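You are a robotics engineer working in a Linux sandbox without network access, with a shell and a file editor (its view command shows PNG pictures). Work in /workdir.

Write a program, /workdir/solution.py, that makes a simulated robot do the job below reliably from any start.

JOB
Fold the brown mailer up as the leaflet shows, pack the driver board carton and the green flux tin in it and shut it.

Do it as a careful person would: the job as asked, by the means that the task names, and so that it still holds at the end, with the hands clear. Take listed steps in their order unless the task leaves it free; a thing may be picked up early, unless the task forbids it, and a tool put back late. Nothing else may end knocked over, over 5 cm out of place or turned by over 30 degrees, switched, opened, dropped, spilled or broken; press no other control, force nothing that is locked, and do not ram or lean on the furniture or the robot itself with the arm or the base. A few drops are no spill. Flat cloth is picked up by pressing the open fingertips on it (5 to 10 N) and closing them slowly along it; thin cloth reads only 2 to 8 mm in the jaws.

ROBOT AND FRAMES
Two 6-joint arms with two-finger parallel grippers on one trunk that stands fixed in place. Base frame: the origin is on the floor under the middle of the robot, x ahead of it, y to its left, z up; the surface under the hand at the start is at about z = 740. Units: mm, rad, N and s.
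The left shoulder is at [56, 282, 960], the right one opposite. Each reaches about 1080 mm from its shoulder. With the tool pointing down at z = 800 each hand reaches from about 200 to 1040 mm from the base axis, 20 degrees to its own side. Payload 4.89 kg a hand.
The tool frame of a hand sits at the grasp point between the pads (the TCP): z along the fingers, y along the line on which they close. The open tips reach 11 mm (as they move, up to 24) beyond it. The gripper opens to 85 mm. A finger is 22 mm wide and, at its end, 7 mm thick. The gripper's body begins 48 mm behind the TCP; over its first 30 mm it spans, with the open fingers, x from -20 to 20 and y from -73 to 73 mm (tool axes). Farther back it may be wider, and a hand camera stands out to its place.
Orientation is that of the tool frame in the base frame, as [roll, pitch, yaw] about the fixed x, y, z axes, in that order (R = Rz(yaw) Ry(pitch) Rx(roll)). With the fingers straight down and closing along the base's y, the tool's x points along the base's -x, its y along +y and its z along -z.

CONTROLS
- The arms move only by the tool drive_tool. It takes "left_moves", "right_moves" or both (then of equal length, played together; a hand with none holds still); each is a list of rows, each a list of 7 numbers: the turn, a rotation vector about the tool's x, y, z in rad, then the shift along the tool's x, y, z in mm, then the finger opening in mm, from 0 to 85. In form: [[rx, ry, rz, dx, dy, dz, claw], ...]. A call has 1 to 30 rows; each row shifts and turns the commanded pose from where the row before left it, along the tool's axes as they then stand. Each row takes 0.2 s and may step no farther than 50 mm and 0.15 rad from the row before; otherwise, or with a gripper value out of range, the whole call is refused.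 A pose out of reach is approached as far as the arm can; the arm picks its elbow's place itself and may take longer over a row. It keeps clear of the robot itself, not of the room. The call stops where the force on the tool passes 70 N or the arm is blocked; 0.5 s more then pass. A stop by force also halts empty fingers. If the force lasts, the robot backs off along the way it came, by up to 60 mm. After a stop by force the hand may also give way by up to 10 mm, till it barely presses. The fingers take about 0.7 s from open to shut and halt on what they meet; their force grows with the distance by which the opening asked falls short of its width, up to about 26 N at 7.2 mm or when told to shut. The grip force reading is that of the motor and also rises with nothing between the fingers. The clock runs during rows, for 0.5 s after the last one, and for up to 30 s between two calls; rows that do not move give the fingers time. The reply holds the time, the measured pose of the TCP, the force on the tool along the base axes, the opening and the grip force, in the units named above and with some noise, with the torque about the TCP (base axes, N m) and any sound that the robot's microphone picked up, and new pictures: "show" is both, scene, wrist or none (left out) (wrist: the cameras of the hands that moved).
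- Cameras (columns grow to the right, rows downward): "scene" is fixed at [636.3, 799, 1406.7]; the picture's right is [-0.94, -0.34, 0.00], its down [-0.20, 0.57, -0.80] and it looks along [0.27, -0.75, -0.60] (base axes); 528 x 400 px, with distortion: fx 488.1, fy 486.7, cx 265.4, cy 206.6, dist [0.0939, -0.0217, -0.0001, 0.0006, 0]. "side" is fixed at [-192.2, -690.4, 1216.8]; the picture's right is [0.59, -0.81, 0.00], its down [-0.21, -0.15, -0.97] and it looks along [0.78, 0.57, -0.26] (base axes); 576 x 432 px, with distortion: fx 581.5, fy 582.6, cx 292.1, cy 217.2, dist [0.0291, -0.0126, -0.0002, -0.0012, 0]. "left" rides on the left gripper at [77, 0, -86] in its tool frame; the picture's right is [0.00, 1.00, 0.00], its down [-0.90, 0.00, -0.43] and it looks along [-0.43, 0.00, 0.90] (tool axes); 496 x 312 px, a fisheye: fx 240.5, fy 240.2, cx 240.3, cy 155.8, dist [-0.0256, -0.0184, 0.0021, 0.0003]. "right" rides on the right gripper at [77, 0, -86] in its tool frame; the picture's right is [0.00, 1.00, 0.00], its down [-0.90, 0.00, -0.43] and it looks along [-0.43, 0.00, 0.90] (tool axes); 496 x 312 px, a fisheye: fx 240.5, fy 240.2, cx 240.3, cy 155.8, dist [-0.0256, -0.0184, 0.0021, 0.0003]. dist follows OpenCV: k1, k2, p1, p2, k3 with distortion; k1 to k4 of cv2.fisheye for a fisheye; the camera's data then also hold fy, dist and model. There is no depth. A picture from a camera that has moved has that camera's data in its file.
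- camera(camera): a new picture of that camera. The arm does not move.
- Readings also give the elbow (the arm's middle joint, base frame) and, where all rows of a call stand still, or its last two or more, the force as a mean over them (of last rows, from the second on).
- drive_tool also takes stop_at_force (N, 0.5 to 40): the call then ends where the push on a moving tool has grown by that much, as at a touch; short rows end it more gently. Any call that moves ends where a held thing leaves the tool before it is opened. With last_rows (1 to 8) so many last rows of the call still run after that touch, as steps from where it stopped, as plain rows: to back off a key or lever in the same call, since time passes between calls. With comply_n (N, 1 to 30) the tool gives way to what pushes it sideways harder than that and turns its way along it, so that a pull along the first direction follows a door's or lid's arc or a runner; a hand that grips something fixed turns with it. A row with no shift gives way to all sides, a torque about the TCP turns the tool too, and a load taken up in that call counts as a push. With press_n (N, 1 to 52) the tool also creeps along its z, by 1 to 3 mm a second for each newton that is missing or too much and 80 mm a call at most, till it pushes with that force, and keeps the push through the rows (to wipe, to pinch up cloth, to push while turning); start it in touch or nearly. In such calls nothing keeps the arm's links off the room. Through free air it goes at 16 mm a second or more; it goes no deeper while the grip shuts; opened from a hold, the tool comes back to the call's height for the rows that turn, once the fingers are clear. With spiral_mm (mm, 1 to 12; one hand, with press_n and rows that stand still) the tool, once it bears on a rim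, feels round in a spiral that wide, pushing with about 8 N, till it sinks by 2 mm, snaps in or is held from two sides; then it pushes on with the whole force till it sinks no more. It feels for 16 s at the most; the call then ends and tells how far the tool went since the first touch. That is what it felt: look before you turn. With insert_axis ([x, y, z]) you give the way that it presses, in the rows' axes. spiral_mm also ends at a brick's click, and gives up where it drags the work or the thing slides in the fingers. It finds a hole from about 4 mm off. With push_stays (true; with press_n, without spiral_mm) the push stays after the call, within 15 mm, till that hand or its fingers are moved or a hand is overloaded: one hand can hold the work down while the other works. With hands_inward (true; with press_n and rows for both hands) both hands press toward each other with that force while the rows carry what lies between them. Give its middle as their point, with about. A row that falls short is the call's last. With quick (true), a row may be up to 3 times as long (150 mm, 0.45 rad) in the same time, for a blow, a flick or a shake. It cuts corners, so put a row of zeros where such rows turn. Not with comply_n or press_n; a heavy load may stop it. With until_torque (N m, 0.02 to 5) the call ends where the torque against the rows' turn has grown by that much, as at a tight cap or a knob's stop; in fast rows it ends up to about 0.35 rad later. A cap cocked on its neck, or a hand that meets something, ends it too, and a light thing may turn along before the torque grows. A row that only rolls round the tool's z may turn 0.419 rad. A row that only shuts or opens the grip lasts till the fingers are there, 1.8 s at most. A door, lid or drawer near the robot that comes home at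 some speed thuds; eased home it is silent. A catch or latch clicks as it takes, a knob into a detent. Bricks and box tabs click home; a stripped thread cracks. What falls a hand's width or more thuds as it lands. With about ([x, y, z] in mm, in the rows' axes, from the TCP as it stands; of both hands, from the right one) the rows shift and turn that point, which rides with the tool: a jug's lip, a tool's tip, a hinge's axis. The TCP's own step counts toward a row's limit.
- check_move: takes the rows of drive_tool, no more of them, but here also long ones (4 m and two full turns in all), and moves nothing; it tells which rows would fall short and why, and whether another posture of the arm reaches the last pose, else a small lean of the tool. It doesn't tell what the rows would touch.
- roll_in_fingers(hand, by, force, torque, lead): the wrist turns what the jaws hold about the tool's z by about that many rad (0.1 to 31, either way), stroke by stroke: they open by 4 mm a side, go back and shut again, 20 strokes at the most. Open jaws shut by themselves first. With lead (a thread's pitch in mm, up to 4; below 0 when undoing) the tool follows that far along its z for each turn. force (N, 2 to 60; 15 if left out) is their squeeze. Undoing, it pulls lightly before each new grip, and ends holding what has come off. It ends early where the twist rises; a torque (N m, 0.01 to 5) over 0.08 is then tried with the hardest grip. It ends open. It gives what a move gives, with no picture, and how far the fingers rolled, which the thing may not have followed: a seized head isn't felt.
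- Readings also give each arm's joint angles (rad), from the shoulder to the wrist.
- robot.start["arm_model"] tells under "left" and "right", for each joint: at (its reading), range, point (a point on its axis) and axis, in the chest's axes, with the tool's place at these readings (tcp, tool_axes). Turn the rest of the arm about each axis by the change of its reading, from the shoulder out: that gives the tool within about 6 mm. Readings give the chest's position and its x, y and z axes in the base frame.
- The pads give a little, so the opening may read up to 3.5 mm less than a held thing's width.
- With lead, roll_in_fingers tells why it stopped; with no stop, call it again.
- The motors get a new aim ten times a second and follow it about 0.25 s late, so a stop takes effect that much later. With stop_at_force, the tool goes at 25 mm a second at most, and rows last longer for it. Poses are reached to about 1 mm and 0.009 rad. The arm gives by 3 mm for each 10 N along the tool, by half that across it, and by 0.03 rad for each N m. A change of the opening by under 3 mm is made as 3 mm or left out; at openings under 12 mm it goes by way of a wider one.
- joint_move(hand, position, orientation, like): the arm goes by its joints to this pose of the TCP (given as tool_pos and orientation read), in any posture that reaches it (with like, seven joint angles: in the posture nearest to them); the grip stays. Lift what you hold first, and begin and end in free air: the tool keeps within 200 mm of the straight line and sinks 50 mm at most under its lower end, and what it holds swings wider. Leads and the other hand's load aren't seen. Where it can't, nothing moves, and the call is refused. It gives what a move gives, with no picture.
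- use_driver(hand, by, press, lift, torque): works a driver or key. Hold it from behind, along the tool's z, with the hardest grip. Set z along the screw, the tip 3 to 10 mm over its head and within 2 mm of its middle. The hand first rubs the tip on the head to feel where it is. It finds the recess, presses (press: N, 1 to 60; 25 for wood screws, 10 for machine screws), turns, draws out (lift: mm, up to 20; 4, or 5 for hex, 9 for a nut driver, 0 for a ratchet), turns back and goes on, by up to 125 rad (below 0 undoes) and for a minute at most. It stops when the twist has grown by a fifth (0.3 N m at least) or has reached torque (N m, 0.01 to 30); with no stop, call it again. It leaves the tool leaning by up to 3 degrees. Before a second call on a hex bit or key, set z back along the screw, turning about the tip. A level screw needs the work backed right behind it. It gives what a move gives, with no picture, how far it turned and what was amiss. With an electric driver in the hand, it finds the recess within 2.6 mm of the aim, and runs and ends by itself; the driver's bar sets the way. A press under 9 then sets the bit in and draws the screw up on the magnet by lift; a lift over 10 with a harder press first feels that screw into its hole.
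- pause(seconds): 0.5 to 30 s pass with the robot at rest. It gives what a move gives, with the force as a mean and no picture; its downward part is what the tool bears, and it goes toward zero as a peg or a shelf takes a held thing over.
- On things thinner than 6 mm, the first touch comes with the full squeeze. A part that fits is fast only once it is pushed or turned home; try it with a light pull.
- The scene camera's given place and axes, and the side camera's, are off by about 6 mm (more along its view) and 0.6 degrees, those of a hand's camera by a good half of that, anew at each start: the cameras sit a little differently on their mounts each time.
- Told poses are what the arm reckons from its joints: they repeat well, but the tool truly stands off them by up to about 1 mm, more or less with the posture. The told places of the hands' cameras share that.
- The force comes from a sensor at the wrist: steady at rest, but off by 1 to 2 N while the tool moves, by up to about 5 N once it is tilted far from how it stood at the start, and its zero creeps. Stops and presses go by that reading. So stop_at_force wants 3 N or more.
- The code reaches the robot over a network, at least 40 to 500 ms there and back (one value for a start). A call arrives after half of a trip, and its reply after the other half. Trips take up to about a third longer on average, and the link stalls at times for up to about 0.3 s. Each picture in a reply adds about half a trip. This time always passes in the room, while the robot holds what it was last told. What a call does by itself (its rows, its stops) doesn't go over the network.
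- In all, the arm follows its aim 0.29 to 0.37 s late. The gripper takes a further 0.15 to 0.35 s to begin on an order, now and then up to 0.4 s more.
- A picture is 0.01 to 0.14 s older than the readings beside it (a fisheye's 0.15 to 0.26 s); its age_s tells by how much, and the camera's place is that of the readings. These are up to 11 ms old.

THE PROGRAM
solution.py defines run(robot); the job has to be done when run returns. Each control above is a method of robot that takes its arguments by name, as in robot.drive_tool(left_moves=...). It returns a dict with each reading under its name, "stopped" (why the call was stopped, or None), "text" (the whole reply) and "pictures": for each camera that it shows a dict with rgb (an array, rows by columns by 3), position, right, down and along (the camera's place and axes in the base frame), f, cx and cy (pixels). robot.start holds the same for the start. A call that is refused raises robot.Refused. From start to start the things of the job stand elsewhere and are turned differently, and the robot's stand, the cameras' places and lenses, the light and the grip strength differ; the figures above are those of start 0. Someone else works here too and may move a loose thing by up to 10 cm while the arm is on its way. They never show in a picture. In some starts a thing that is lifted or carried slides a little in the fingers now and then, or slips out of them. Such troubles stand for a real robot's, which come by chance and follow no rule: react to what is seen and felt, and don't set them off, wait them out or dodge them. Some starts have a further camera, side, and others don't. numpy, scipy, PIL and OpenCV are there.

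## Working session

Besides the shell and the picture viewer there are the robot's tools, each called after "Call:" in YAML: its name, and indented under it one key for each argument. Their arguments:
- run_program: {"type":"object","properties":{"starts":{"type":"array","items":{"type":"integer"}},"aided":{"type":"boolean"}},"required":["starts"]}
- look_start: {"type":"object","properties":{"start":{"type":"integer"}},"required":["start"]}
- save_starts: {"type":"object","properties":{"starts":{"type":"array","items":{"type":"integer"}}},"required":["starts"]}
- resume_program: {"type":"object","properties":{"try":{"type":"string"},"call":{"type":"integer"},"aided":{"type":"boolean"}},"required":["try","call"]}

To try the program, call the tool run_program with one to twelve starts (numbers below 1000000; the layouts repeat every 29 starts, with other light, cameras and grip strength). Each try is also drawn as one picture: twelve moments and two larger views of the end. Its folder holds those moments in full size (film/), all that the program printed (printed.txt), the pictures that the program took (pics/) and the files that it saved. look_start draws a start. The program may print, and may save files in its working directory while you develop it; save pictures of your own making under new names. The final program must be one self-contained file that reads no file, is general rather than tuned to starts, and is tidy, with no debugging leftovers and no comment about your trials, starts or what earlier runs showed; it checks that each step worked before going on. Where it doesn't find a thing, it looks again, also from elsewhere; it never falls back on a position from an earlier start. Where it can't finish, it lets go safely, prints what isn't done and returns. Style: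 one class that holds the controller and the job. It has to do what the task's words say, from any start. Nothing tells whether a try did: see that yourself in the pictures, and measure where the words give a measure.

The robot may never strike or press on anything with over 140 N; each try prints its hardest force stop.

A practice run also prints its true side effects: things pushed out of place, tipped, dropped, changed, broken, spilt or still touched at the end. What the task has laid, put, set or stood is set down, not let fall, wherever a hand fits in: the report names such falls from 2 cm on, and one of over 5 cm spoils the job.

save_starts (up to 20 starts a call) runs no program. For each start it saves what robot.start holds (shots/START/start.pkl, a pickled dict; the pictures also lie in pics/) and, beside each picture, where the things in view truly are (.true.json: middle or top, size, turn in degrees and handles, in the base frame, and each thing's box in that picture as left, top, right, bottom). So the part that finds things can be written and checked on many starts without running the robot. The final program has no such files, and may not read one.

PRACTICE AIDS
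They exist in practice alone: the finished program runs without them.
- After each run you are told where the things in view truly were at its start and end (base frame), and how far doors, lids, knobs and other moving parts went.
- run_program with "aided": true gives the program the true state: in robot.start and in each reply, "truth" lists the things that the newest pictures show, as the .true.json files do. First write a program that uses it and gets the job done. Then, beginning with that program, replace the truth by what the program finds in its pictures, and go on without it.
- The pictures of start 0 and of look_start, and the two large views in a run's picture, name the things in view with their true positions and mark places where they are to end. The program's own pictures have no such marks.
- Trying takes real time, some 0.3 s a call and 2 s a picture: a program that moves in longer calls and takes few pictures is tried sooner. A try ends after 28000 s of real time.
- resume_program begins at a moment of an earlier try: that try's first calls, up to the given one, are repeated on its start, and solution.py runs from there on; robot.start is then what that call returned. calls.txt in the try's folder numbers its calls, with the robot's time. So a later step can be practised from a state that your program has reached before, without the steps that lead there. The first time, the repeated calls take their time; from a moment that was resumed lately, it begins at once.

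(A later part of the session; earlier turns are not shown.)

Call:
run_program:
  starts: [5,12,14,15,16,17,18,19,21,22,23,24]
  aided: true

```text
start 5: the program ran to its end; ended at 584 s after 223 calls; force stops 0; side effects: none; picture: runs/048_start5/film.png
truly, at the start (base frame, mm): brown mailer middle [707.0, 183.0, 741.0], turned -65.0 degrees; driver board carton middle [731.0, -139.0, 748.0], turned 86.0 degrees; brown mailer inside top [710.0, 184.0, 743.0], turned -65.0 degrees; green flux tin middle [947.0, -32.0, 748.0], turned 142.0 degrees; brown mailer left front ear middle [582.0, 252.0, 741.0], turned to -0.0 degrees (shut 90.0, open 0.0); brown mailer left inner wall middle [629.0, 352.0, 741.0], turned to 0.0 degrees (shut 90.0, open 0.0); brown mailer left wall top middle [642.0, 323.0, 741.0], turned to 0.0 degrees (shut 90.0, open 0.0); brown mailer left outer wall middle [656.0, 294.0, 741.0], turned to -0.0 degrees (shut 90.0, open 0.0); duster middle [699.0, -276.0, 757.0], its own corners [[765.0, -186.0, 741.0], [799.0, -281.0, 746.0], [630.0, -288.0, 749.0], [645.0, -199.0, 741.0]], 25% lying open; brown mailer front wall middle [629.0, 147.0, 741.0], turned to 0.0 degrees (shut 90.0, open 0.0); brown mailer left back ear middle [735.0, 322.0, 741.0], turned to 0.0 degrees (shut 90.0, open 0.0); brown mailer right front ear middle [678.0, 43.0, 741.0], turned to -0.0 degrees (shut 90.0, open 0.0); brown mailer back wall middle [784.0, 218.0, 741.0], turned to -0.0 degrees (shut 90.0, open 0.0); brown mailer left lid wing middle [818.0, 347.0, 741.0], turned to 0.0 degrees (shut 90.0, open 0.0); brown mailer right inner wall middle [784.0, 13.0, 741.0], turned to 0.0 degrees (shut 90.0, open 0.0); brown mailer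 right wall top middle [771.0, 42.0, 741.0], turned to 0.0 degrees (shut 90.0, open 0.0)
truly, at the end (base frame, mm): brown mailer middle [684.0, 188.0, 741.0], turned -90.0 degrees; driver board carton middle [683.0, 223.0, 751.0], turned 0.0 degrees; brown mailer inside top [688.0, 188.0, 743.0], turned -90.0 degrees; green flux tin middle [684.0, 150.0, 751.0], turned 112.0 degrees; brown mailer left wall top middle [684.0, 278.0, 799.0], turned to 91.8 degrees (shut 90.0, open 0.0); brown mailer right wall top middle [684.0, 97.0, 800.0], turned to 88.7 degrees (shut 90.0, open 0.0); brown mailer left front ear middle [652.0, 278.0, 770.0], turned to 89.5 degrees (shut 90.0, open 0.0); brown mailer right front ear middle [652.0, 97.0, 770.0], turned to 89.5 degrees (shut 90.0, open 0.0); brown mailer left outer wall middle [684.0, 281.0, 771.0], turned to 89.5 degrees (shut 90.0, open 0.0); brown mailer right outer wall middle [684.0, 94.0, 771.0], turned to 89.5 degrees (shut 90.0, open 0.0); brown mailer left lid wing middle [684.0, 267.0, 776.0], turned to 96.0 degrees (shut 90.0, open 0.0); brown mailer left inner wall middle [684.0, 274.0, 771.0], turned to 87.5 degrees (shut 90.0, open 0.0); brown mailer right inner wall middle [684.0, 101.0, 771.0], turned to 90.6 degrees (shut 90.0, open 0.0); brown mailer right lid wing middle [684.0, 109.0, 777.0], turned to 98.3 degrees (shut 90.0, open 0.0); brown mailer left back ear middle [715.0, 278.0, 769.0], turned to 89.5 degrees (shut 90.0, open 0.0); brown mailer right back ear middle [715.0, 97.0, 769.0], turned to 89.5 degrees (shut 90.0, open 0.0)
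truly, parts that move: brown mailer left front ear turns from 90 (shut) to 0 (open) degrees: -0 at the start, -39.3 to 157.9 on the way, 89.5 at the end; brown mailer left inner wall turns from 90 (shut) to 0 (open) degrees: 0 at the start, 0 to 106.4 on the way, 87.5 at the end; brown mailer left wall top turns from 90 (shut) to 0 (open) degrees: 0 at the start, 0 to 99.1 on the way, 91.8 at the end; brown mailer left outer wall turns from 90 (shut) to 0 (open) degrees: -0 at the start, -0 to 90.3 on the way, 89.5 at the end; brown mailer front wall turns from 90 (shut) to 0 (open) degrees: 0 at the start, -2.3 to 149.6 on the way, 89.1 at the end; brown mailer left back ear turns from 90 (shut) to 0 (open) degrees: 0 at the start, -42.4 to 153.6 on the way, 89.5 at the end; brown mailer right front ear turns from 90 (shut) to 0 (open) degrees: -0 at the start, -39.3 to 155.1 on the way, 89.5 at the end; brown mailer back wall turns from 90 (shut) to 0 (open) degrees: -0 at the start, -0.8 to 152.3 on the way, 91.3 at the end
The mailer is folded, packed and shut.

start 12: the program ran to its end; ended at 653 s after 266 calls; force stops 0; side effects: none; picture: runs/048_start12/film.png
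truly, at the start (base frame, mm): brown mailer middle [777.0, 140.0, 741.0], turned -97.0 degrees; driver board carton middle [794.0, -138.0, 748.0], turned -176.0 degrees; brown mailer inside top [781.0, 140.0, 743.0], turned -97.0 degrees; green flux tin middle [654.0, -84.0, 748.0], turned 106.0 degrees; brown mailer left front ear middle [706.0, 264.0, 741.0], turned to -0.0 degrees (shut 90.0, open 0.0); brown mailer left inner wall middle [798.0, 326.0, 741.0], turned to 0.0 degrees (shut 90.0, open 0.0); brown mailer left wall top middle [794.0, 294.0, 741.0], turned to 0.0 degrees (shut 90.0, open 0.0); brown mailer left outer wall middle [791.0, 262.0, 741.0], turned to -0.0 degrees (shut 90.0, open 0.0); brown mailer front wall middle [692.0, 150.0, 741.0], turned to 0.0 degrees (shut 90.0, open 0.0); duster middle [749.0, -326.0, 757.0], its own corners [[815.0, -236.0, 741.0], [849.0, -331.0, 746.0], [680.0, -338.0, 749.0], [695.0, -249.0, 741.0]], 25% lying open; brown mailer left back ear middle [873.0, 245.0, 741.0], turned to 0.0 degrees (shut 90.0, open 0.0); brown mailer right inner wall middle [755.0, -45.0, 741.0], turned to 0.0 degrees (shut 90.0, open 0.0); brown mailer right wall top middle [759.0, -13.0, 741.0], turned to 0.0 degrees (shut 90.0, open 0.0); brown mailer right front ear middle [680.0, 36.0, 741.0], turned to -0.0 degrees (shut 90.0, open 0.0); brown mailer back wall middle [862.0, 131.0, 741.0], turned to -0.0 degrees (shut 90.0, open 0.0); brown mailer right outer wall middle [763.0, 19.0, 741.0], turned to -0.0 degrees (shut 90.0, open 0.0)
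truly, at the end (base frame, mm): brown mailer middle [715.0, 186.0, 741.0], turned -79.0 degrees; driver board carton middle [703.0, 223.0, 751.0], turned -168.0 degrees; brown mailer inside top [719.0, 187.0, 743.0], turned -79.0 degrees; green flux tin middle [721.0, 153.0, 751.0], turned 108.0 degrees; brown mailer right wall top middle [733.0, 98.0, 799.0], turned to 91.7 degrees (shut 90.0, open 0.0); brown mailer left wall top middle [697.0, 275.0, 800.0], turned to 88.4 degrees (shut 90.0, open 0.0); brown mailer right front ear middle [701.0, 92.0, 770.0], turned to 89.5 degrees (shut 90.0, open 0.0); brown mailer left front ear middle [666.0, 268.0, 770.0], turned to 89.5 degrees (shut 90.0, open 0.0); brown mailer right outer wall middle [733.0, 95.0, 771.0], turned to 89.5 degrees (shut 90.0, open 0.0); brown mailer left outer wall middle [696.0, 278.0, 771.0], turned to 89.5 degrees (shut 90.0, open 0.0); brown mailer right lid wing middle [731.0, 109.0, 776.0], turned to 98.4 degrees (shut 90.0, open 0.0); brown mailer right inner wall middle [732.0, 102.0, 771.0], turned to 87.6 degrees (shut 90.0, open 0.0); brown mailer left lid wing middle [699.0, 266.0, 776.0], turned to 93.7 degrees (shut 90.0, open 0.0); brown mailer left inner wall middle [698.0, 271.0, 771.0], turned to 90.9 degrees (shut 90.0, open 0.0); brown mailer right back ear middle [763.0, 104.0, 769.0], turned to 89.5 degrees (shut 90.0, open 0.0); brown mailer left back ear middle [727.0, 281.0, 769.0], turned to 89.5 degrees (shut 90.0, open 0.0)
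truly, parts that move: brown mailer left front ear turns from 90 (shut) to 0 (open) degrees: -0 at the start, -45.7 to 154 on the way, 89.5 at the end; brown mailer left inner wall turns from 90 (shut) to 0 (open) degrees: 0 at the start, 0 to 109.1 on the way, 90.9 at the end; brown mailer left wall top turns from 90 (shut) to 0 (open) degrees: 0 at the start, 0 to 99.1 on the way, 88.4 at the end; brown mailer left outer wall turns from 90 (shut) to 0 (open) degrees: -0 at the start, -0 to 90.3 on the way, 89.5 at the end; brown mailer front wall turns from 90 (shut) to 0 (open) degrees: 0 at the start, -2.2 to 151.3 on the way, 89.1 at the end; brown mailer left back ear turns from 90 (shut) to 0 (open) degrees: 0 at the start, -43.6 to 156.8 on the way, 89.5 at the end; brown mailer right inner wall turns from 90 (shut) to 0 (open) degrees: 0 at the start, 0 to 108.6 on the way, 87.6 at the end; brown mailer right wall top turns from 90 (shut) to 0 (open) degrees: 0 at the start, -1.4 to 98.5 on the way, 91.7 at the end
The mailer is folded, packed and shut.

start 14: the program ran to its end; ended at 439 s after 188 calls; force stops 0; side effects: none; picture: runs/048_start14/film.png
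truly, at the start (base frame, mm): brown mailer middle [718.0, 197.0, 741.0], turned -62.0 degrees; driver board carton middle [714.0, -55.0, 748.0], turned 136.0 degrees; brown mailer inside top [722.0, 199.0, 743.0], turned -62.0 degrees; green flux tin middle [998.0, -37.0, 748.0], turned 173.0 degrees; brown mailer left inner wall middle [632.0, 362.0, 741.0], turned to 0.0 degrees (shut 90.0, open 0.0); brown mailer left front ear middle [590.0, 259.0, 741.0], turned to -0.0 degrees (shut 90.0, open 0.0); brown mailer left wall top middle [646.0, 334.0, 741.0], turned to 0.0 degrees (shut 90.0, open 0.0); brown mailer left outer wall middle [661.0, 305.0, 741.0], turned to -0.0 degrees (shut 90.0, open 0.0); duster middle [699.0, -276.0, 757.0], its own corners [[765.0, -186.0, 741.0], [799.0, -281.0, 746.0], [630.0, -288.0, 749.0], [645.0, -199.0, 741.0]], 25% lying open; brown mailer left back ear middle [739.0, 337.0, 741.0], turned to 0.0 degrees (shut 90.0, open 0.0); brown mailer front wall middle [643.0, 157.0, 741.0], turned to 0.0 degrees (shut 90.0, open 0.0); brown mailer right front ear middle [697.0, 56.0, 741.0], turned to -0.0 degrees (shut 90.0, open 0.0); brown mailer back wall middle [794.0, 236.0, 741.0], turned to -0.0 degrees (shut 90.0, open 0.0); brown mailer left lid wing middle [821.0, 367.0, 741.0], turned to 0.0 degrees (shut 90.0, open 0.0)
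truly, at the end (base frame, mm): brown mailer middle [608.0, 185.0, 741.0], turned -90.0 degrees; driver board carton middle [817.0, -118.0, 748.0], turned -159.0 degrees; brown mailer inside top [612.0, 185.0, 743.0], turned -90.0 degrees; green flux tin middle [998.0, -37.0, 748.0], turned 173.0 degrees; brown mailer right front ear middle [541.0, 72.0, 769.0], turned to -19.0 degrees (shut 90.0, open 0.0); brown mailer left front ear middle [542.0, 299.0, 769.0], turned to -19.0 degrees (shut 90.0, open 0.0); brown mailer right lid wing middle [687.0, 82.0, 853.0], turned to 0.0 degrees (shut 90.0, open 0.0); brown mailer left lid wing middle [687.0, 289.0, 853.0], turned to 0.0 degrees (shut 90.0, open 0.0); brown mailer right inner wall middle [607.0, -1.0, 742.0], turned to 0.8 degrees (shut 90.0, open 0.0); brown mailer left inner wall middle [608.0, 372.0, 742.0], turned to -0.0 degrees (shut 90.0, open 0.0); brown mailer right wall top middle [607.0, 31.0, 742.0], turned to -0.9 degrees (shut 90.0, open 0.0); brown mailer left wall top middle [608.0, 340.0, 742.0], turned to 0.3 degrees (shut 90.0, open 0.0); brown mailer right outer wall middle [607.0, 63.0, 742.0], turned to 0.1 degrees (shut 90.0, open 0.0); brown mailer left outer wall middle [608.0, 308.0, 742.0], turned to 0.1 degrees (shut 90.0, open 0.0); brown mailer right back ear middle [676.0, 71.0, 767.0], turned to -16.0 degrees (shut 90.0, open 0.0); brown mailer left back ear middle [677.0, 299.0, 767.0], turned to -16.0 degrees (shut 90.0, open 0.0)
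truly, parts that move: brown mailer left inner wall turns from 90 (shut) to 0 (open) degrees: 0 at the start, 0 to 0 on the way, -0 at the end; brown mailer left front ear turns from 90 (shut) to 0 (open) degrees: -0 at the start, -41.7 to 0.1 on the way, -19 at the end; brown mailer left wall top turns from 90 (shut) to 0 (open) degrees: 0 at the start, 0 to 0.3 on the way, 0.3 at the end; brown mailer left outer wall turns from 90 (shut) to 0 (open) degrees: -0 at the start, -0 to 0.3 on the way, 0.1 at the end; brown mailer left back ear turns from 90 (shut) to 0 (open) degrees: 0 at the start, -38.9 to 0.1 on the way, -16 at the end; brown mailer front wall turns from 90 (shut) to 0 (open) degrees: 0 at the start, -2.4 to 150.2 on the way, 87.2 at the end; brown mailer right front ear turns from 90 (shut) to 0 (open) degrees: -0 at the start, -41.7 to 0.1 on the way, -19 at the end; brown mailer back wall turns from 90 (shut) to 0 (open) degrees: -0 at the start, -0.7 to 151.3 on the way, 78.2 at the end
Stopped, as the mailer does not come to the edge of the table. Not done: let the side walls overhang, fold the right ears, fold the right wall, fold the left ears, fold the left wall, fold the tuck flap, fold the left wing, fold the right wing, push the box onto the table, pack the driver board carton, pack the green flux tin, shut the lid.

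start 15: the program ran to its end; ended at 640 s after 260 calls; force stops 0; side effects: none; picture: runs/048_start15/film.png
truly, at the start (base frame, mm): brown mailer middle [746.0, 235.0, 741.0], turned -114.0 degrees; driver board carton middle [638.0, -20.0, 748.0], turned 72.0 degrees; brown mailer inside top [749.0, 233.0, 743.0], turned -114.0 degrees; green flux tin middle [747.0, -55.0, 748.0], turned 61.0 degrees; duster middle [699.0, -276.0, 757.0], its own corners [[765.0, -186.0, 741.0], [799.0, -281.0, 746.0], [630.0, -288.0, 749.0], [645.0, -199.0, 741.0]], 25% lying open; brown mailer right inner wall middle [670.0, 64.0, 741.0], turned to 0.0 degrees (shut 90.0, open 0.0); brown mailer right wall top middle [683.0, 93.0, 741.0], turned to 0.0 degrees (shut 90.0, open 0.0); brown mailer front wall middle [668.0, 269.0, 741.0], turned to 0.0 degrees (shut 90.0, open 0.0); green wax stick middle [890.0, -240.0, 775.0], turned -90.0 degrees; brown mailer right front ear middle [622.0, 164.0, 741.0], turned to -0.0 degrees (shut 90.0, open 0.0); brown mailer right back ear middle [776.0, 96.0, 741.0], turned to 0.0 degrees (shut 90.0, open 0.0); brown mailer right outer wall middle [696.0, 123.0, 741.0], turned to -0.0 degrees (shut 90.0, open 0.0); brown mailer left front ear middle [716.0, 374.0, 741.0], turned to -0.0 degrees (shut 90.0, open 0.0); dusting brush middle [950.0, -200.0, 776.0], turned -90.0 degrees; blue polishing block middle [890.0, -310.0, 766.0], turned -90.0 degrees; brown mailer right lid wing middle [859.0, 71.0, 741.0], turned to 0.0 degrees (shut 90.0, open 0.0)
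truly, at the end (base frame, mm): brown mailer middle [685.0, 184.0, 741.0], turned -90.0 degrees; driver board carton middle [683.0, 221.0, 751.0], turned 0.0 degrees; brown mailer inside top [689.0, 184.0, 743.0], turned -90.0 degrees; green flux tin middle [684.0, 150.0, 751.0], turned 27.0 degrees; brown mailer left wall top middle [685.0, 274.0, 800.0], turned to 88.3 degrees (shut 90.0, open 0.0); brown mailer right wall top middle [685.0, 94.0, 799.0], turned to 91.1 degrees (shut 90.0, open 0.0); brown mailer right front ear middle [653.0, 94.0, 770.0], turned to 89.5 degrees (shut 90.0, open 0.0); brown mailer left front ear middle [653.0, 274.0, 770.0], turned to 89.5 degrees (shut 90.0, open 0.0); brown mailer right outer wall middle [685.0, 90.0, 771.0], turned to 89.5 degrees (shut 90.0, open 0.0); brown mailer left outer wall middle [685.0, 277.0, 771.0], turned to 89.5 degrees (shut 90.0, open 0.0); brown mailer left lid wing middle [686.0, 265.0, 776.0], turned to 93.7 degrees (shut 90.0, open 0.0); brown mailer left inner wall middle [685.0, 270.0, 771.0], turned to 91.0 degrees (shut 90.0, open 0.0); brown mailer right lid wing middle [685.0, 105.0, 776.0], turned to 97.4 degrees (shut 90.0, open 0.0); brown mailer right inner wall middle [685.0, 98.0, 771.0], turned to 88.2 degrees (shut 90.0, open 0.0); brown mailer left back ear middle [716.0, 274.0, 769.0], turned to 89.5 degrees (shut 90.0, open 0.0); brown mailer right back ear middle [716.0, 94.0, 769.0], turned to 89.5 degrees (shut 90.0, open 0.0)
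truly, parts that move: brown mailer right inner wall turns from 90 (shut) to 0 (open) degrees: 0 at the start, 0 to 108.7 on the way, 88.2 at the end; brown mailer right wall top turns from 90 (shut) to 0 (open) degrees: 0 at the start, -1.5 to 98.3 on the way, 91.1 at the end; brown mailer front wall turns from 90 (shut) to 0 (open) degrees: 0 at the start, -2.3 to 150.9 on the way, 89.1 at the end; brown mailer right front ear turns from 90 (shut) to 0 (open) degrees: -0 at the start, -44.3 to 155.9 on the way, 89.5 at the end; brown mailer right back ear turns from 90 (shut) to 0 (open) degrees: 0 at the start, -53.1 to 148.6 on the way, 89.5 at the end; brown mailer right outer wall turns from 90 (shut) to 0 (open) degrees: -0 at the start, -0.1 to 90.4 on the way, 89.5 at the end; brown mailer left front ear turns from 90 (shut) to 0 (open) degrees: -0 at the start, -44.3 to 155.9 on the way, 89.5 at the end; brown mailer right lid wing turns from 90 (shut) to 0 (open) degrees: 0 at the start, 0 to 169.6 on the way, 97.4 at the end
The mailer is folded, packed and shut.

start 16: the program ran to its end; ended at 739 s after 309 calls; force stops 0; side effects: none; picture: runs/048_start16/film.png
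truly, at the start (base frame, mm): brown mailer middle [738.0, 250.0, 741.0], turned -104.0 degrees; driver board carton middle [661.0, -45.0, 748.0], turned -84.0 degrees; brown mailer inside top [741.0, 249.0, 743.0], turned -104.0 degrees; green flux tin middle [810.0, 16.0, 748.0], turned -68.0 degrees; brown mailer left front ear middle [683.0, 382.0, 741.0], turned to -0.0 degrees (shut 90.0, open 0.0); brown mailer front wall middle [655.0, 270.0, 741.0], turned to 0.0 degrees (shut 90.0, open 0.0); duster middle [699.0, -226.0, 757.0], its own corners [[765.0, -136.0, 741.0], [799.0, -231.0, 746.0], [630.0, -238.0, 749.0], [645.0, -149.0, 741.0]], 25% lying open; brown mailer left outer wall middle [766.0, 369.0, 741.0], turned to -0.0 degrees (shut 90.0, open 0.0); brown mailer left wall top middle [774.0, 401.0, 741.0], turned to 0.0 degrees (shut 90.0, open 0.0); brown mailer left inner wall middle [782.0, 432.0, 741.0], turned to 0.0 degrees (shut 90.0, open 0.0); brown mailer right inner wall middle [694.0, 69.0, 741.0], turned to 0.0 degrees (shut 90.0, open 0.0); brown mailer right front ear middle [629.0, 159.0, 741.0], turned to -0.0 degrees (shut 90.0, open 0.0); brown mailer right wall top middle [701.0, 100.0, 741.0], turned to 0.0 degrees (shut 90.0, open 0.0); brown mailer right outer wall middle [709.0, 131.0, 741.0], turned to -0.0 degrees (shut 90.0, open 0.0); brown mailer left back ear middle [846.0, 342.0, 741.0], turned to 0.0 degrees (shut 90.0, open 0.0); brown mailer back wall middle [821.0, 230.0, 741.0], turned to -0.0 degrees (shut 90.0, open 0.0)
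truly, at the end (base frame, mm): brown mailer middle [655.0, 214.0, 741.0], turned -82.0 degrees; driver board carton middle [644.0, 253.0, 751.0], turned -173.0 degrees; brown mailer inside top [659.0, 215.0, 743.0], turned -82.0 degrees; green flux tin middle [659.0, 182.0, 751.0], turned -134.0 degrees; brown mailer right wall top middle [667.0, 125.0, 799.0], turned to 91.2 degrees (shut 90.0, open 0.0); brown mailer left wall top middle [642.0, 303.0, 800.0], turned to 88.6 degrees (shut 90.0, open 0.0); brown mailer right front ear middle [635.0, 120.0, 770.0], turned to 89.5 degrees (shut 90.0, open 0.0); brown mailer left front ear middle [610.0, 299.0, 770.0], turned to 89.5 degrees (shut 90.0, open 0.0); brown mailer right outer wall middle [668.0, 121.0, 771.0], turned to 89.5 degrees (shut 90.0, open 0.0); brown mailer left outer wall middle [642.0, 307.0, 771.0], turned to 89.5 degrees (shut 90.0, open 0.0); brown mailer right lid wing middle [666.0, 135.0, 776.0], turned to 95.0 degrees (shut 90.0, open 0.0); brown mailer right inner wall middle [667.0, 129.0, 771.0], turned to 88.1 degrees (shut 90.0, open 0.0); brown mailer left lid wing middle [644.0, 294.0, 776.0], turned to 93.7 degrees (shut 90.0, open 0.0); brown mailer left inner wall middle [643.0, 300.0, 771.0], turned to 90.7 degrees (shut 90.0, open 0.0); brown mailer right back ear middle [698.0, 129.0, 769.0], turned to 89.5 degrees (shut 90.0, open 0.0); brown mailer left back ear middle [673.0, 308.0, 769.0], turned to 89.5 degrees (shut 90.0, open 0.0)
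truly, parts that move: brown mailer left front ear turns from 90 (shut) to 0 (open) degrees: -0 at the start, -50.2 to 156.6 on the way, 89.5 at the end; brown mailer front wall turns from 90 (shut) to 0 (open) degrees: 0 at the start, -2.4 to 152.5 on the way, 89.1 at the end; brown mailer left outer wall turns from 90 (shut) to 0 (open) degrees: -0 at the start, -0 to 90.2 on the way, 89.5 at the end; brown mailer left wall top turns from 90 (shut) to 0 (open) degrees: 0 at the start, 0 to 99 on the way, 88.6 at the end; brown mailer left inner wall turns from 90 (shut) to 0 (open) degrees: 0 at the start, 0 to 108.1 on the way, 90.7 at the end; brown mailer right inner wall turns from 90 (shut) to 0 (open) degrees: 0 at the start, 0 to 108.9 on the way, 88.1 at the end; brown mailer right front ear turns from 90 (shut) to 0 (open) degrees: -0 at the start, -50.2 to 157.3 on the way, 89.5 at the end; brown mailer right wall top turns from 90 (shut) to 0 (open) degrees: 0 at the start, -1.4 to 97.8 on the way, 91.2 at the end
The mailer is folded, packed and shut.

start 17: the program ran to its end; ended at 96 s after 48 calls; force stops 0; side effects: none; picture: runs/048_start17/film.png
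truly, at the start (base frame, mm): brown mailer middle [825.0, 279.0, 741.0], turned -49.0 degrees; driver board carton middle [757.0, 52.0, 748.0], turned -42.0 degrees; brown mailer inside top [828.0, 281.0, 743.0], turned -49.0 degrees; green flux tin middle [808.0, -137.0, 748.0], turned -97.0 degrees; brown mailer left inner wall middle [704.0, 421.0, 741.0], turned to 0.0 degrees (shut 90.0, open 0.0); brown mailer left front ear middle [687.0, 311.0, 741.0], turned to -0.0 degrees (shut 90.0, open 0.0); brown mailer left wall top middle [724.0, 396.0, 741.0], turned to 0.0 degrees (shut 90.0, open 0.0); brown mailer left outer wall middle [746.0, 372.0, 741.0], turned to -0.0 degrees (shut 90.0, open 0.0); duster middle [749.0, -276.0, 757.0], its own corners [[815.0, -186.0, 741.0], [849.0, -281.0, 746.0], [680.0, -288.0, 749.0], [695.0, -199.0, 741.0]], 25% lying open; brown mailer left back ear middle [814.0, 421.0, 741.0], turned to 0.0 degrees (shut 90.0, open 0.0); brown mailer front wall middle [761.0, 223.0, 741.0], turned to 0.0 degrees (shut 90.0, open 0.0); brown mailer left lid wing middle [887.0, 468.0, 741.0], turned to 0.0 degrees (shut 90.0, open 0.0); brown mailer back wall middle [890.0, 335.0, 741.0], turned to -0.0 degrees (shut 90.0, open 0.0); green wax stick middle [940.0, -240.0, 775.0], turned -90.0 degrees; brown mailer right front ear middle [836.0, 137.0, 741.0], turned to -0.0 degrees (shut 90.0, open 0.0); brown mailer lid middle [954.0, 389.0, 741.0], turned to -0.0 degrees (shut 90.0, open 0.0)
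truly, at the end (base frame, mm): brown mailer middle [825.0, 279.0, 741.0], turned -49.0 degrees; driver board carton middle [757.0, 52.0, 748.0], turned -42.0 degrees; brown mailer inside top [828.0, 281.0, 743.0], turned -49.0 degrees; green flux tin middle [808.0, -137.0, 748.0], turned -97.0 degrees; brown mailer left inner wall middle [704.0, 421.0, 741.0], turned to 0.0 degrees (shut 90.0, open 0.0); brown mailer left wall top middle [724.0, 396.0, 741.0], turned to 0.0 degrees (shut 90.0, open 0.0); brown mailer left front ear middle [687.0, 311.0, 741.0], turned to -0.0 degrees (shut 90.0, open 0.0); brown mailer right front ear middle [836.0, 137.0, 741.0], turned to -0.0 degrees (shut 90.0, open 0.0); brown mailer left outer wall middle [746.0, 372.0, 741.0], turned to -0.0 degrees (shut 90.0, open 0.0); brown mailer right inner wall middle [947.0, 137.0, 741.0], turned to 0.0 degrees (shut 90.0, open 0.0); brown mailer right wall top middle [926.0, 161.0, 741.0], turned to 0.0 degrees (shut 90.0, open 0.0); brown mailer right outer wall middle [905.0, 186.0, 741.0], turned to -0.0 degrees (shut 90.0, open 0.0); brown mailer left back ear middle [814.0, 421.0, 741.0], turned to 0.0 degrees (shut 90.0, open 0.0); brown mailer front wall middle [761.0, 223.0, 741.0], turned to 0.0 degrees (shut 90.0, open 0.0); brown mailer right back ear middle [964.0, 246.0, 741.0], turned to 0.0 degrees (shut 90.0, open 0.0); brown mailer back wall middle [890.0, 335.0, 741.0], turned to -0.0 degrees (shut 90.0, open 0.0)
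truly, parts that move: brown mailer left inner wall turns from 90 (shut) to 0 (open) degrees: 0 at the start, 0 to 0 on the way, 0 at the end; brown mailer left front ear turns from 90 (shut) to 0 (open) degrees: -0 at the start, -0 to -0 on the way, -0 at the end; brown mailer left wall top turns from 90 (shut) to 0 (open) degrees: 0 at the start, 0 to 0 on the way, 0 at the end; brown mailer left outer wall turns from 90 (shut) to 0 (open) degrees: -0 at the start, -0 to -0 on the way, -0 at the end; brown mailer left back ear turns from 90 (shut) to 0 (open) degrees: 0 at the start, 0 to 0 on the way, 0 at the end; brown mailer front wall turns from 90 (shut) to 0 (open) degrees: 0 at the start, 0 to 0 on the way, 0 at the end; brown mailer left lid wing turns from 90 (shut) to 0 (open) degrees: 0 at the start, 0 to 0 on the way, 0 at the end; brown mailer back wall turns from 90 (shut) to 0 (open) degrees: -0 at the start, -0 to -0 on the way, -0 at the end
Stopped, as a pose is out of reach. Not done: clear the way, bring the mailer to the edge of the table, raise the back wall, crease the back wall, fold the front wall, let the side walls overhang, fold the right ears, fold the right wall, fold the left ears, fold the left wall, fold the tuck flap, fold the left wing, fold the right wing, push the box onto the table, pack the driver board carton, pack the green flux tin, shut the lid.

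start 18: the program ran to its end; ended at 610 s after 224 calls; force stops 0; side effects: none; picture: runs/048_start18/film.png
truly, at the start (base frame, mm): brown mailer middle [797.0, 234.0, 741.0], turned -165.0 degrees; driver board carton middle [799.0, -185.0, 748.0], turned -116.0 degrees; brown mailer inside top [798.0, 230.0, 743.0], turned -165.0 degrees; green flux tin middle [899.0, -158.0, 748.0], turned 159.0 degrees; brown mailer right front ear middle [665.0, 287.0, 741.0], turned to -0.0 degrees (shut 90.0, open 0.0); brown mailer right inner wall middle [616.0, 187.0, 741.0], turned to -0.0 degrees (shut 90.0, open 0.0); brown mailer right wall top middle [647.0, 195.0, 741.0], turned to -0.0 degrees (shut 90.0, open 0.0); brown mailer right outer wall middle [678.0, 203.0, 741.0], turned to -0.0 degrees (shut 90.0, open 0.0); brown mailer front wall middle [775.0, 317.0, 741.0], turned to 0.0 degrees (shut 90.0, open 0.0); brown mailer right back ear middle [707.0, 124.0, 741.0], turned to 0.0 degrees (shut 90.0, open 0.0); duster middle [749.0, -326.0, 757.0], its own corners [[815.0, -236.0, 741.0], [849.0, -331.0, 746.0], [680.0, -338.0, 749.0], [695.0, -249.0, 741.0]], 25% lying open; brown mailer back wall middle [819.0, 151.0, 741.0], turned to -0.0 degrees (shut 90.0, open 0.0); brown mailer right lid wing middle [740.0, 43.0, 741.0], turned to 0.0 degrees (shut 90.0, open 0.0); brown mailer left front ear middle [887.0, 345.0, 741.0], turned to -0.0 degrees (shut 90.0, open 0.0)
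truly, at the end (base frame, mm): brown mailer middle [735.0, 186.0, 741.0], turned -90.0 degrees; driver board carton middle [732.0, 223.0, 751.0], turned 180.0 degrees; brown mailer inside top [739.0, 186.0, 743.0], turned -90.0 degrees; green flux tin middle [731.0, 150.0, 751.0], turned 146.0 degrees; brown mailer left wall top middle [735.0, 276.0, 799.0], turned to 91.6 degrees (shut 90.0, open 0.0); brown mailer right wall top middle [734.0, 95.0, 799.0], turned to 91.4 degrees (shut 90.0, open 0.0); brown mailer left front ear middle [703.0, 276.0, 770.0], turned to 89.5 degrees (shut 90.0, open 0.0); brown mailer right front ear middle [702.0, 95.0, 770.0], turned to 89.5 degrees (shut 90.0, open 0.0); brown mailer left outer wall middle [735.0, 279.0, 771.0], turned to 89.5 degrees (shut 90.0, open 0.0); brown mailer right outer wall middle [734.0, 92.0, 771.0], turned to 89.5 degrees (shut 90.0, open 0.0); brown mailer left lid wing middle [735.0, 266.0, 776.0], turned to 94.7 degrees (shut 90.0, open 0.0); brown mailer left inner wall middle [735.0, 272.0, 771.0], turned to 87.7 degrees (shut 90.0, open 0.0); brown mailer right lid wing middle [735.0, 106.0, 776.0], turned to 96.4 degrees (shut 90.0, open 0.0); brown mailer right inner wall middle [734.0, 99.0, 771.0], turned to 87.9 degrees (shut 90.0, open 0.0); brown mailer left back ear middle [766.0, 276.0, 769.0], turned to 89.5 degrees (shut 90.0, open 0.0); brown mailer right back ear middle [765.0, 95.0, 769.0], turned to 89.5 degrees (shut 90.0, open 0.0)
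truly, parts that move: brown mailer right front ear turns from 90 (shut) to 0 (open) degrees: -0 at the start, -38.2 to 155.2 on the way, 89.5 at the end; brown mailer right inner wall turns from 90 (shut) to 0 (open) degrees: -0 at the start, -0 to 108.9 on the way, 87.9 at the end; brown mailer right wall top turns from 90 (shut) to 0 (open) degrees: -0 at the start, -1.4 to 98.6 on the way, 91.4 at the end; brown mailer right outer wall turns from 90 (shut) to 0 (open) degrees: -0 at the start, -0.1 to 90.4 on the way, 89.5 at the end; brown mailer front wall turns from 90 (shut) to 0 (open) degrees: 0 at the start, -2.3 to 149.4 on the way, 89.1 at the end; brown mailer right back ear turns from 90 (shut) to 0 (open) degrees: 0 at the start, -48.4 to 151.7 on the way, 89.5 at the end; brown mailer back wall turns from 90 (shut) to 0 (open) degrees: -0 at the start, -0.8 to 154.1 on the way, 91.3 at the end; brown mailer right lid wing turns from 90 (shut) to 0 (open) degrees: 0 at the start, 0 to 167.7 on the way, 96.4 at the end
The mailer is folded, packed and shut.

start 19: the program ran to its end; ended at 711 s after 247 calls; force stops 0; side effects: none; picture: runs/048_start19/film.png
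truly, at the start (base frame, mm): brown mailer middle [783.0, 170.0, 741.0], turned -156.0 degrees; driver board carton middle [713.0, -127.0, 748.0], turned 137.0 degrees; brown mailer inside top [784.0, 166.0, 743.0], turned -156.0 degrees; green flux tin middle [641.0, -27.0, 748.0], turned -12.0 degrees; brown mailer front wall middle [748.0, 248.0, 741.0], turned to 0.0 degrees (shut 90.0, open 0.0); brown mailer right front ear middle [644.0, 201.0, 741.0], turned to -0.0 degrees (shut 90.0, open 0.0); brown mailer left front ear middle [854.0, 293.0, 741.0], turned to -0.0 degrees (shut 90.0, open 0.0); brown mailer right outer wall middle [670.0, 120.0, 741.0], turned to -0.0 degrees (shut 90.0, open 0.0); brown mailer left outer wall middle [895.0, 219.0, 741.0], turned to -0.0 degrees (shut 90.0, open 0.0); brown mailer right wall top middle [641.0, 108.0, 741.0], turned to -0.0 degrees (shut 90.0, open 0.0); duster middle [749.0, -276.0, 757.0], its own corners [[815.0, -186.0, 741.0], [849.0, -281.0, 746.0], [680.0, -288.0, 749.0], [695.0, -199.0, 741.0]], 25% lying open; brown mailer left wall top middle [925.0, 232.0, 741.0], turned to 0.0 degrees (shut 90.0, open 0.0); brown mailer right inner wall middle [612.0, 95.0, 741.0], turned to -0.0 degrees (shut 90.0, open 0.0); brown mailer left inner wall middle [954.0, 244.0, 741.0], turned to 0.0 degrees (shut 90.0, open 0.0); brown mailer right lid wing middle [756.0, -28.0, 741.0], turned to 0.0 degrees (shut 90.0, open 0.0); brown mailer back wall middle [817.0, 91.0, 741.0], turned to -0.0 degrees (shut 90.0, open 0.0)
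truly, at the end (base frame, mm): brown mailer middle [737.0, 185.0, 741.0], turned -90.0 degrees; driver board carton middle [734.0, 224.0, 751.0], turned 179.0 degrees; brown mailer inside top [741.0, 185.0, 743.0], turned -90.0 degrees; green flux tin middle [736.0, 152.0, 751.0], turned -24.0 degrees; brown mailer right wall top middle [736.0, 94.0, 799.0], turned to 91.3 degrees (shut 90.0, open 0.0); brown mailer left wall top middle [737.0, 275.0, 800.0], turned to 88.1 degrees (shut 90.0, open 0.0); brown mailer right front ear middle [704.0, 95.0, 770.0], turned to 89.5 degrees (shut 90.0, open 0.0); brown mailer left front ear middle [705.0, 275.0, 770.0], turned to 89.5 degrees (shut 90.0, open 0.0); brown mailer right outer wall middle [736.0, 91.0, 771.0], turned to 89.5 degrees (shut 90.0, open 0.0); brown mailer left outer wall middle [737.0, 278.0, 771.0], turned to 89.5 degrees (shut 90.0, open 0.0); brown mailer right lid wing middle [737.0, 106.0, 777.0], turned to 98.0 degrees (shut 90.0, open 0.0); brown mailer right inner wall middle [736.0, 98.0, 771.0], turned to 88.0 degrees (shut 90.0, open 0.0); brown mailer left lid wing middle [737.0, 266.0, 776.0], turned to 92.9 degrees (shut 90.0, open 0.0); brown mailer left inner wall middle [737.0, 271.0, 771.0], turned to 91.2 degrees (shut 90.0, open 0.0); brown mailer right back ear middle [767.0, 95.0, 769.0], turned to 89.5 degrees (shut 90.0, open 0.0); brown mailer left back ear middle [768.0, 275.0, 769.0], turned to 89.5 degrees (shut 90.0, open 0.0)
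truly, parts that move: brown mailer front wall turns from 90 (shut) to 0 (open) degrees: 0 at the start, -2.4 to 149.7 on the way, 89.1 at the end; brown mailer right front ear turns from 90 (shut) to 0 (open) degrees: -0 at the start, -39.6 to 155.6 on the way, 89.5 at the end; brown mailer left front ear turns from 90 (shut) to 0 (open) degrees: -0 at the start, -39.6 to 158 on the way, 89.5 at the end; brown mailer right outer wall turns from 90 (shut) to 0 (open) degrees: -0 at the start, -0.1 to 90.4 on the way, 89.5 at the end; brown mailer left outer wall turns from 90 (shut) to 0 (open) degrees: -0 at the start, -0 to 90.2 on the way, 89.5 at the end; brown mailer right wall top turns from 90 (shut) to 0 (open) degrees: -0 at the start, -1.2 to 98.7 on the way, 91.3 at the end; brown mailer left wall top turns from 90 (shut) to 0 (open) degrees: 0 at the start, 0 to 99 on the way, 88.1 at the end; brown mailer right inner wall turns from 90 (shut) to 0 (open) degrees: -0 at the start, -0 to 108.6 on the way, 88 at the end
The mailer is folded, packed and shut.

start 21: the program ran to its end; ended at 608 s after 235 calls; force stops 0; side effects: none; picture: runs/048_start21/film.png
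truly, at the start (base frame, mm): brown mailer middle [691.0, 151.0, 741.0], turned -71.0 degrees; driver board carton middle [838.0, -108.0, 748.0], turned 178.0 degrees; brown mailer inside top [695.0, 152.0, 743.0], turned -71.0 degrees; green flux tin middle [907.0, 15.0, 748.0], turned -138.0 degrees; brown mailer left back ear middle [732.0, 287.0, 741.0], turned to 0.0 degrees (shut 90.0, open 0.0); brown mailer left wall top middle [639.0, 297.0, 741.0], turned to 0.0 degrees (shut 90.0, open 0.0); brown mailer left inner wall middle [629.0, 327.0, 741.0], turned to 0.0 degrees (shut 90.0, open 0.0); brown mailer left outer wall middle [650.0, 266.0, 741.0], turned to -0.0 degrees (shut 90.0, open 0.0); brown mailer left lid wing middle [817.0, 305.0, 741.0], turned to 0.0 degrees (shut 90.0, open 0.0); brown mailer left front ear middle [573.0, 231.0, 741.0], turned to -0.0 degrees (shut 90.0, open 0.0); brown mailer back wall middle [772.0, 179.0, 741.0], turned to -0.0 degrees (shut 90.0, open 0.0); brown mailer lid middle [851.0, 207.0, 741.0], turned to -0.0 degrees (shut 90.0, open 0.0); brown mailer front wall middle [611.0, 123.0, 741.0], turned to 0.0 degrees (shut 90.0, open 0.0); duster middle [699.0, -276.0, 757.0], its own corners [[765.0, -186.0, 741.0], [799.0, -281.0, 746.0], [630.0, -288.0, 749.0], [645.0, -199.0, 741.0]], 25% lying open; brown mailer tuck flap middle [926.0, 234.0, 741.0], turned to -0.0 degrees (shut 90.0, open 0.0); brown mailer right front ear middle [650.0, 15.0, 741.0], turned to -0.0 degrees (shut 90.0, open 0.0)
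truly, at the end (base frame, mm): brown mailer middle [666.0, 189.0, 741.0], turned -79.0 degrees; driver board carton middle [655.0, 224.0, 751.0], turned -169.0 degrees; brown mailer inside top [670.0, 189.0, 743.0], turned -79.0 degrees; green flux tin middle [671.0, 154.0, 751.0], turned -157.0 degrees; brown mailer left wall top middle [648.0, 277.0, 799.0], turned to 91.1 degrees (shut 90.0, open 0.0); brown mailer right wall top middle [683.0, 100.0, 799.0], turned to 90.8 degrees (shut 90.0, open 0.0); brown mailer left front ear middle [617.0, 271.0, 770.0], turned to 89.5 degrees (shut 90.0, open 0.0); brown mailer right front ear middle [652.0, 94.0, 770.0], turned to 89.5 degrees (shut 90.0, open 0.0); brown mailer left outer wall middle [648.0, 280.0, 771.0], turned to 89.5 degrees (shut 90.0, open 0.0); brown mailer right outer wall middle [684.0, 97.0, 771.0], turned to 89.5 degrees (shut 90.0, open 0.0); brown mailer left lid wing middle [650.0, 268.0, 776.0], turned to 93.8 degrees (shut 90.0, open 0.0); brown mailer left inner wall middle [649.0, 273.0, 771.0], turned to 88.1 degrees (shut 90.0, open 0.0); brown mailer right lid wing middle [681.0, 111.0, 776.0], turned to 96.6 degrees (shut 90.0, open 0.0); brown mailer right inner wall middle [683.0, 104.0, 771.0], turned to 88.5 degrees (shut 90.0, open 0.0); brown mailer left back ear middle [679.0, 283.0, 769.0], turned to 89.5 degrees (shut 90.0, open 0.0); brown mailer right back ear middle [714.0, 106.0, 769.0], turned to 89.5 degrees (shut 90.0, open 0.0)
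truly, parts that move: brown mailer left back ear turns from 90 (shut) to 0 (open) degrees: 0 at the start, -50.8 to 154 on the way, 89.5 at the end; brown mailer left wall top turns from 90 (shut) to 0 (open) degrees: 0 at the start, 0 to 99 on the way, 91.1 at the end; brown mailer left inner wall turns from 90 (shut) to 0 (open) degrees: 0 at the start, 0 to 107.2 on the way, 88.1 at the end; brown mailer left outer wall turns from 90 (shut) to 0 (open) degrees: -0 at the start, -0 to 90.3 on the way, 89.5 at the end; brown mailer left lid wing turns from 90 (shut) to 0 (open) degrees: 0 at the start, 0 to 163.9 on the way, 93.8 at the end; brown mailer left front ear turns from 90 (shut) to 0 (open) degrees: -0 at the start, -42.6 to 155.9 on the way, 89.5 at the end; brown mailer back wall turns from 90 (shut) to 0 (open) degrees: -0 at the start, -0.8 to 154.7 on the way, 91.3 at the end; brown mailer lid turns from 90 (shut) to 0 (open) degrees: -0 at the start, -7.6 to 90.7 on the way, 90.7 at the end
The mailer is folded, packed and shut.

start 22: the program ran to its end; ended at 677 s after 254 calls; force stops 0; side effects: none; picture: runs/048_start22/film.png
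truly, at the start (base frame, mm): brown mailer middle [887.0, 91.0, 741.0], turned 92.0 degrees; driver board carton middle [703.0, -114.0, 748.0], turned 145.0 degrees; brown mailer inside top [883.0, 91.0, 743.0], turned 92.0 degrees; green flux tin middle [824.0, -215.0, 748.0], turned 50.0 degrees; duster middle [700.0, -326.0, 757.0], its own corners [[765.0, -236.0, 741.0], [800.0, -331.0, 746.0], [630.0, -338.0, 749.0], [645.0, -249.0, 741.0]], 25% lying open; green wax stick middle [890.0, -290.0, 775.0], turned -90.0 degrees; blue polishing block middle [890.0, -360.0, 766.0], turned -90.0 degrees; brown mailer right lid wing middle [713.0, 188.0, 741.0], turned to 0.0 degrees (shut 90.0, open 0.0); brown mailer right back ear middle [799.0, 202.0, 741.0], turned to 0.0 degrees (shut 90.0, open 0.0); dusting brush middle [950.0, -250.0, 776.0], turned -90.0 degrees; brown mailer right inner wall middle [880.0, 277.0, 741.0], turned to 0.0 degrees (shut 90.0, open 0.0); brown mailer left lid wing middle [721.0, -19.0, 741.0], turned to 0.0 degrees (shut 90.0, open 0.0); orange oil bottle middle [955.0, -320.0, 780.0], turned -90.0 degrees; brown mailer right wall top middle [881.0, 246.0, 741.0], turned to 0.0 degrees (shut 90.0, open 0.0); metal polish bottle middle [955.0, -390.0, 781.0], turned -90.0 degrees; brown mailer right outer wall middle [883.0, 213.0, 741.0], turned to -0.0 degrees (shut 90.0, open 0.0)
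truly, at the end (base frame, mm): brown mailer middle [686.0, 184.0, 741.0], turned -90.0 degrees; driver board carton middle [683.0, 221.0, 751.0], turned -179.0 degrees; brown mailer inside top [690.0, 184.0, 743.0], turned -90.0 degrees; green flux tin middle [683.0, 150.0, 751.0], turned 34.0 degrees; brown mailer left wall top middle [686.0, 274.0, 799.0], turned to 91.8 degrees (shut 90.0, open 0.0); brown mailer right wall top middle [687.0, 94.0, 799.0], turned to 91.3 degrees (shut 90.0, open 0.0); brown mailer right front ear middle [655.0, 94.0, 770.0], turned to 89.5 degrees (shut 90.0, open 0.0); brown mailer left front ear middle [654.0, 274.0, 770.0], turned to 89.5 degrees (shut 90.0, open 0.0); brown mailer left outer wall middle [686.0, 278.0, 771.0], turned to 89.5 degrees (shut 90.0, open 0.0); brown mailer right outer wall middle [687.0, 91.0, 771.0], turned to 89.5 degrees (shut 90.0, open 0.0); brown mailer left lid wing middle [686.0, 263.0, 776.0], turned to 97.7 degrees (shut 90.0, open 0.0); brown mailer left inner wall middle [686.0, 271.0, 771.0], turned to 87.5 degrees (shut 90.0, open 0.0); brown mailer right inner wall middle [687.0, 98.0, 771.0], turned to 88.0 degrees (shut 90.0, open 0.0); brown mailer right lid wing middle [687.0, 105.0, 776.0], turned to 99.1 degrees (shut 90.0, open 0.0); brown mailer left back ear middle [717.0, 274.0, 769.0], turned to 89.5 degrees (shut 90.0, open 0.0); brown mailer right back ear middle [718.0, 94.0, 769.0], turned to 89.5 degrees (shut 90.0, open 0.0)
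truly, parts that move: brown mailer right lid wing turns from 90 (shut) to 0 (open) degrees: 0 at the start, 0 to 172 on the way, 99.1 at the end; brown mailer right back ear turns from 90 (shut) to 0 (open) degrees: 0 at the start, -46.5 to 150.9 on the way, 89.5 at the end; brown mailer right inner wall turns from 90 (shut) to 0 (open) degrees: 0 at the start, 0 to 105.4 on the way, 88 at the end; brown mailer left lid wing turns from 90 (shut) to 0 (open) degrees: 0 at the start, 0 to 170 on the way, 97.7 at the end; brown mailer right wall top turns from 90 (shut) to 0 (open) degrees: 0 at the start, -1.4 to 98.6 on the way, 91.3 at the end; brown mailer right outer wall turns from 90 (shut) to 0 (open) degrees: -0 at the start, -0.1 to 90.4 on the way, 89.5 at the end; brown mailer tuck flap turns from 90 (shut) to 0 (open) degrees: -0 at the start, -0 to 106.9 on the way, 88.5 at the end; brown mailer lid turns from 90 (shut) to 0 (open) degrees: -0 at the start, -8 to 91.1 on the way, 91.1 at the end
The mailer is folded, packed and shut.

start 23: the program ran to its end; ended at 746 s after 275 calls; force stops 0; side effects: none; picture: runs/048_start23/film.png
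truly, at the start (base frame, mm): brown mailer middle [756.0, 135.0, 741.0], turned -72.0 degrees; driver board carton middle [724.0, -169.0, 748.0], turned 91.0 degrees; brown mailer inside top [759.0, 136.0, 743.0], turned -72.0 degrees; green flux tin middle [974.0, -172.0, 748.0], turned -19.0 degrees; brown mailer left front ear middle [640.0, 218.0, 741.0], turned to -0.0 degrees (shut 90.0, open 0.0); brown mailer right front ear middle [711.0, 0.0, 741.0], turned to -0.0 degrees (shut 90.0, open 0.0); brown mailer front wall middle [675.0, 108.0, 741.0], turned to 0.0 degrees (shut 90.0, open 0.0); brown mailer left wall top middle [708.0, 282.0, 741.0], turned to -0.0 degrees (shut 90.0, open 0.0); brown mailer left outer wall middle [718.0, 251.0, 741.0], turned to -0.0 degrees (shut 90.0, open 0.0); brown mailer left inner wall middle [698.0, 312.0, 741.0], turned to 0.0 degrees (shut 90.0, open 0.0); brown mailer right inner wall middle [813.0, -43.0, 741.0], turned to 0.0 degrees (shut 90.0, open 0.0); duster middle [749.0, -426.0, 757.0], its own corners [[815.0, -336.0, 741.0], [849.0, -431.0, 746.0], [680.0, -438.0, 749.0], [695.0, -349.0, 741.0]], 25% lying open; brown mailer right wall top middle [803.0, -13.0, 741.0], turned to 0.0 degrees (shut 90.0, open 0.0); brown mailer right outer wall middle [793.0, 18.0, 741.0], turned to -0.0 degrees (shut 90.0, open 0.0); brown mailer left back ear middle [800.0, 270.0, 741.0], turned to 0.0 degrees (shut 90.0, open 0.0)
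truly, at the end (base frame, mm): brown mailer middle [745.0, 187.0, 741.0], turned -91.0 degrees; driver board carton middle [741.0, 225.0, 751.0], turned -1.0 degrees; brown mailer inside top [749.0, 187.0, 743.0], turned -91.0 degrees; green flux tin middle [742.0, 153.0, 751.0], turned -35.0 degrees; brown mailer right wall top middle [743.0, 97.0, 799.0], turned to 90.9 degrees (shut 90.0, open 0.0); brown mailer left wall top middle [747.0, 277.0, 800.0], turned to 88.5 degrees (shut 90.0, open 0.0); brown mailer right front ear middle [711.0, 98.0, 769.0], turned to 89.5 degrees (shut 90.0, open 0.0); brown mailer left front ear middle [715.0, 278.0, 769.0], turned to 89.5 degrees (shut 90.0, open 0.0); brown mailer right outer wall middle [743.0, 94.0, 771.0], turned to 89.5 degrees (shut 90.0, open 0.0); brown mailer left outer wall middle [747.0, 281.0, 771.0], turned to 89.5 degrees (shut 90.0, open 0.0); brown mailer right lid wing middle [744.0, 108.0, 776.0], turned to 96.6 degrees (shut 90.0, open 0.0); brown mailer right inner wall middle [743.0, 101.0, 771.0], turned to 88.4 degrees (shut 90.0, open 0.0); brown mailer left lid wing middle [748.0, 267.0, 776.0], turned to 94.3 degrees (shut 90.0, open 0.0); brown mailer left inner wall middle [747.0, 273.0, 771.0], turned to 90.8 degrees (shut 90.0, open 0.0); brown mailer right back ear middle [774.0, 96.0, 769.0], turned to 89.5 degrees (shut 90.0, open 0.0); brown mailer left back ear middle [778.0, 277.0, 769.0], turned to 89.5 degrees (shut 90.0, open 0.0)
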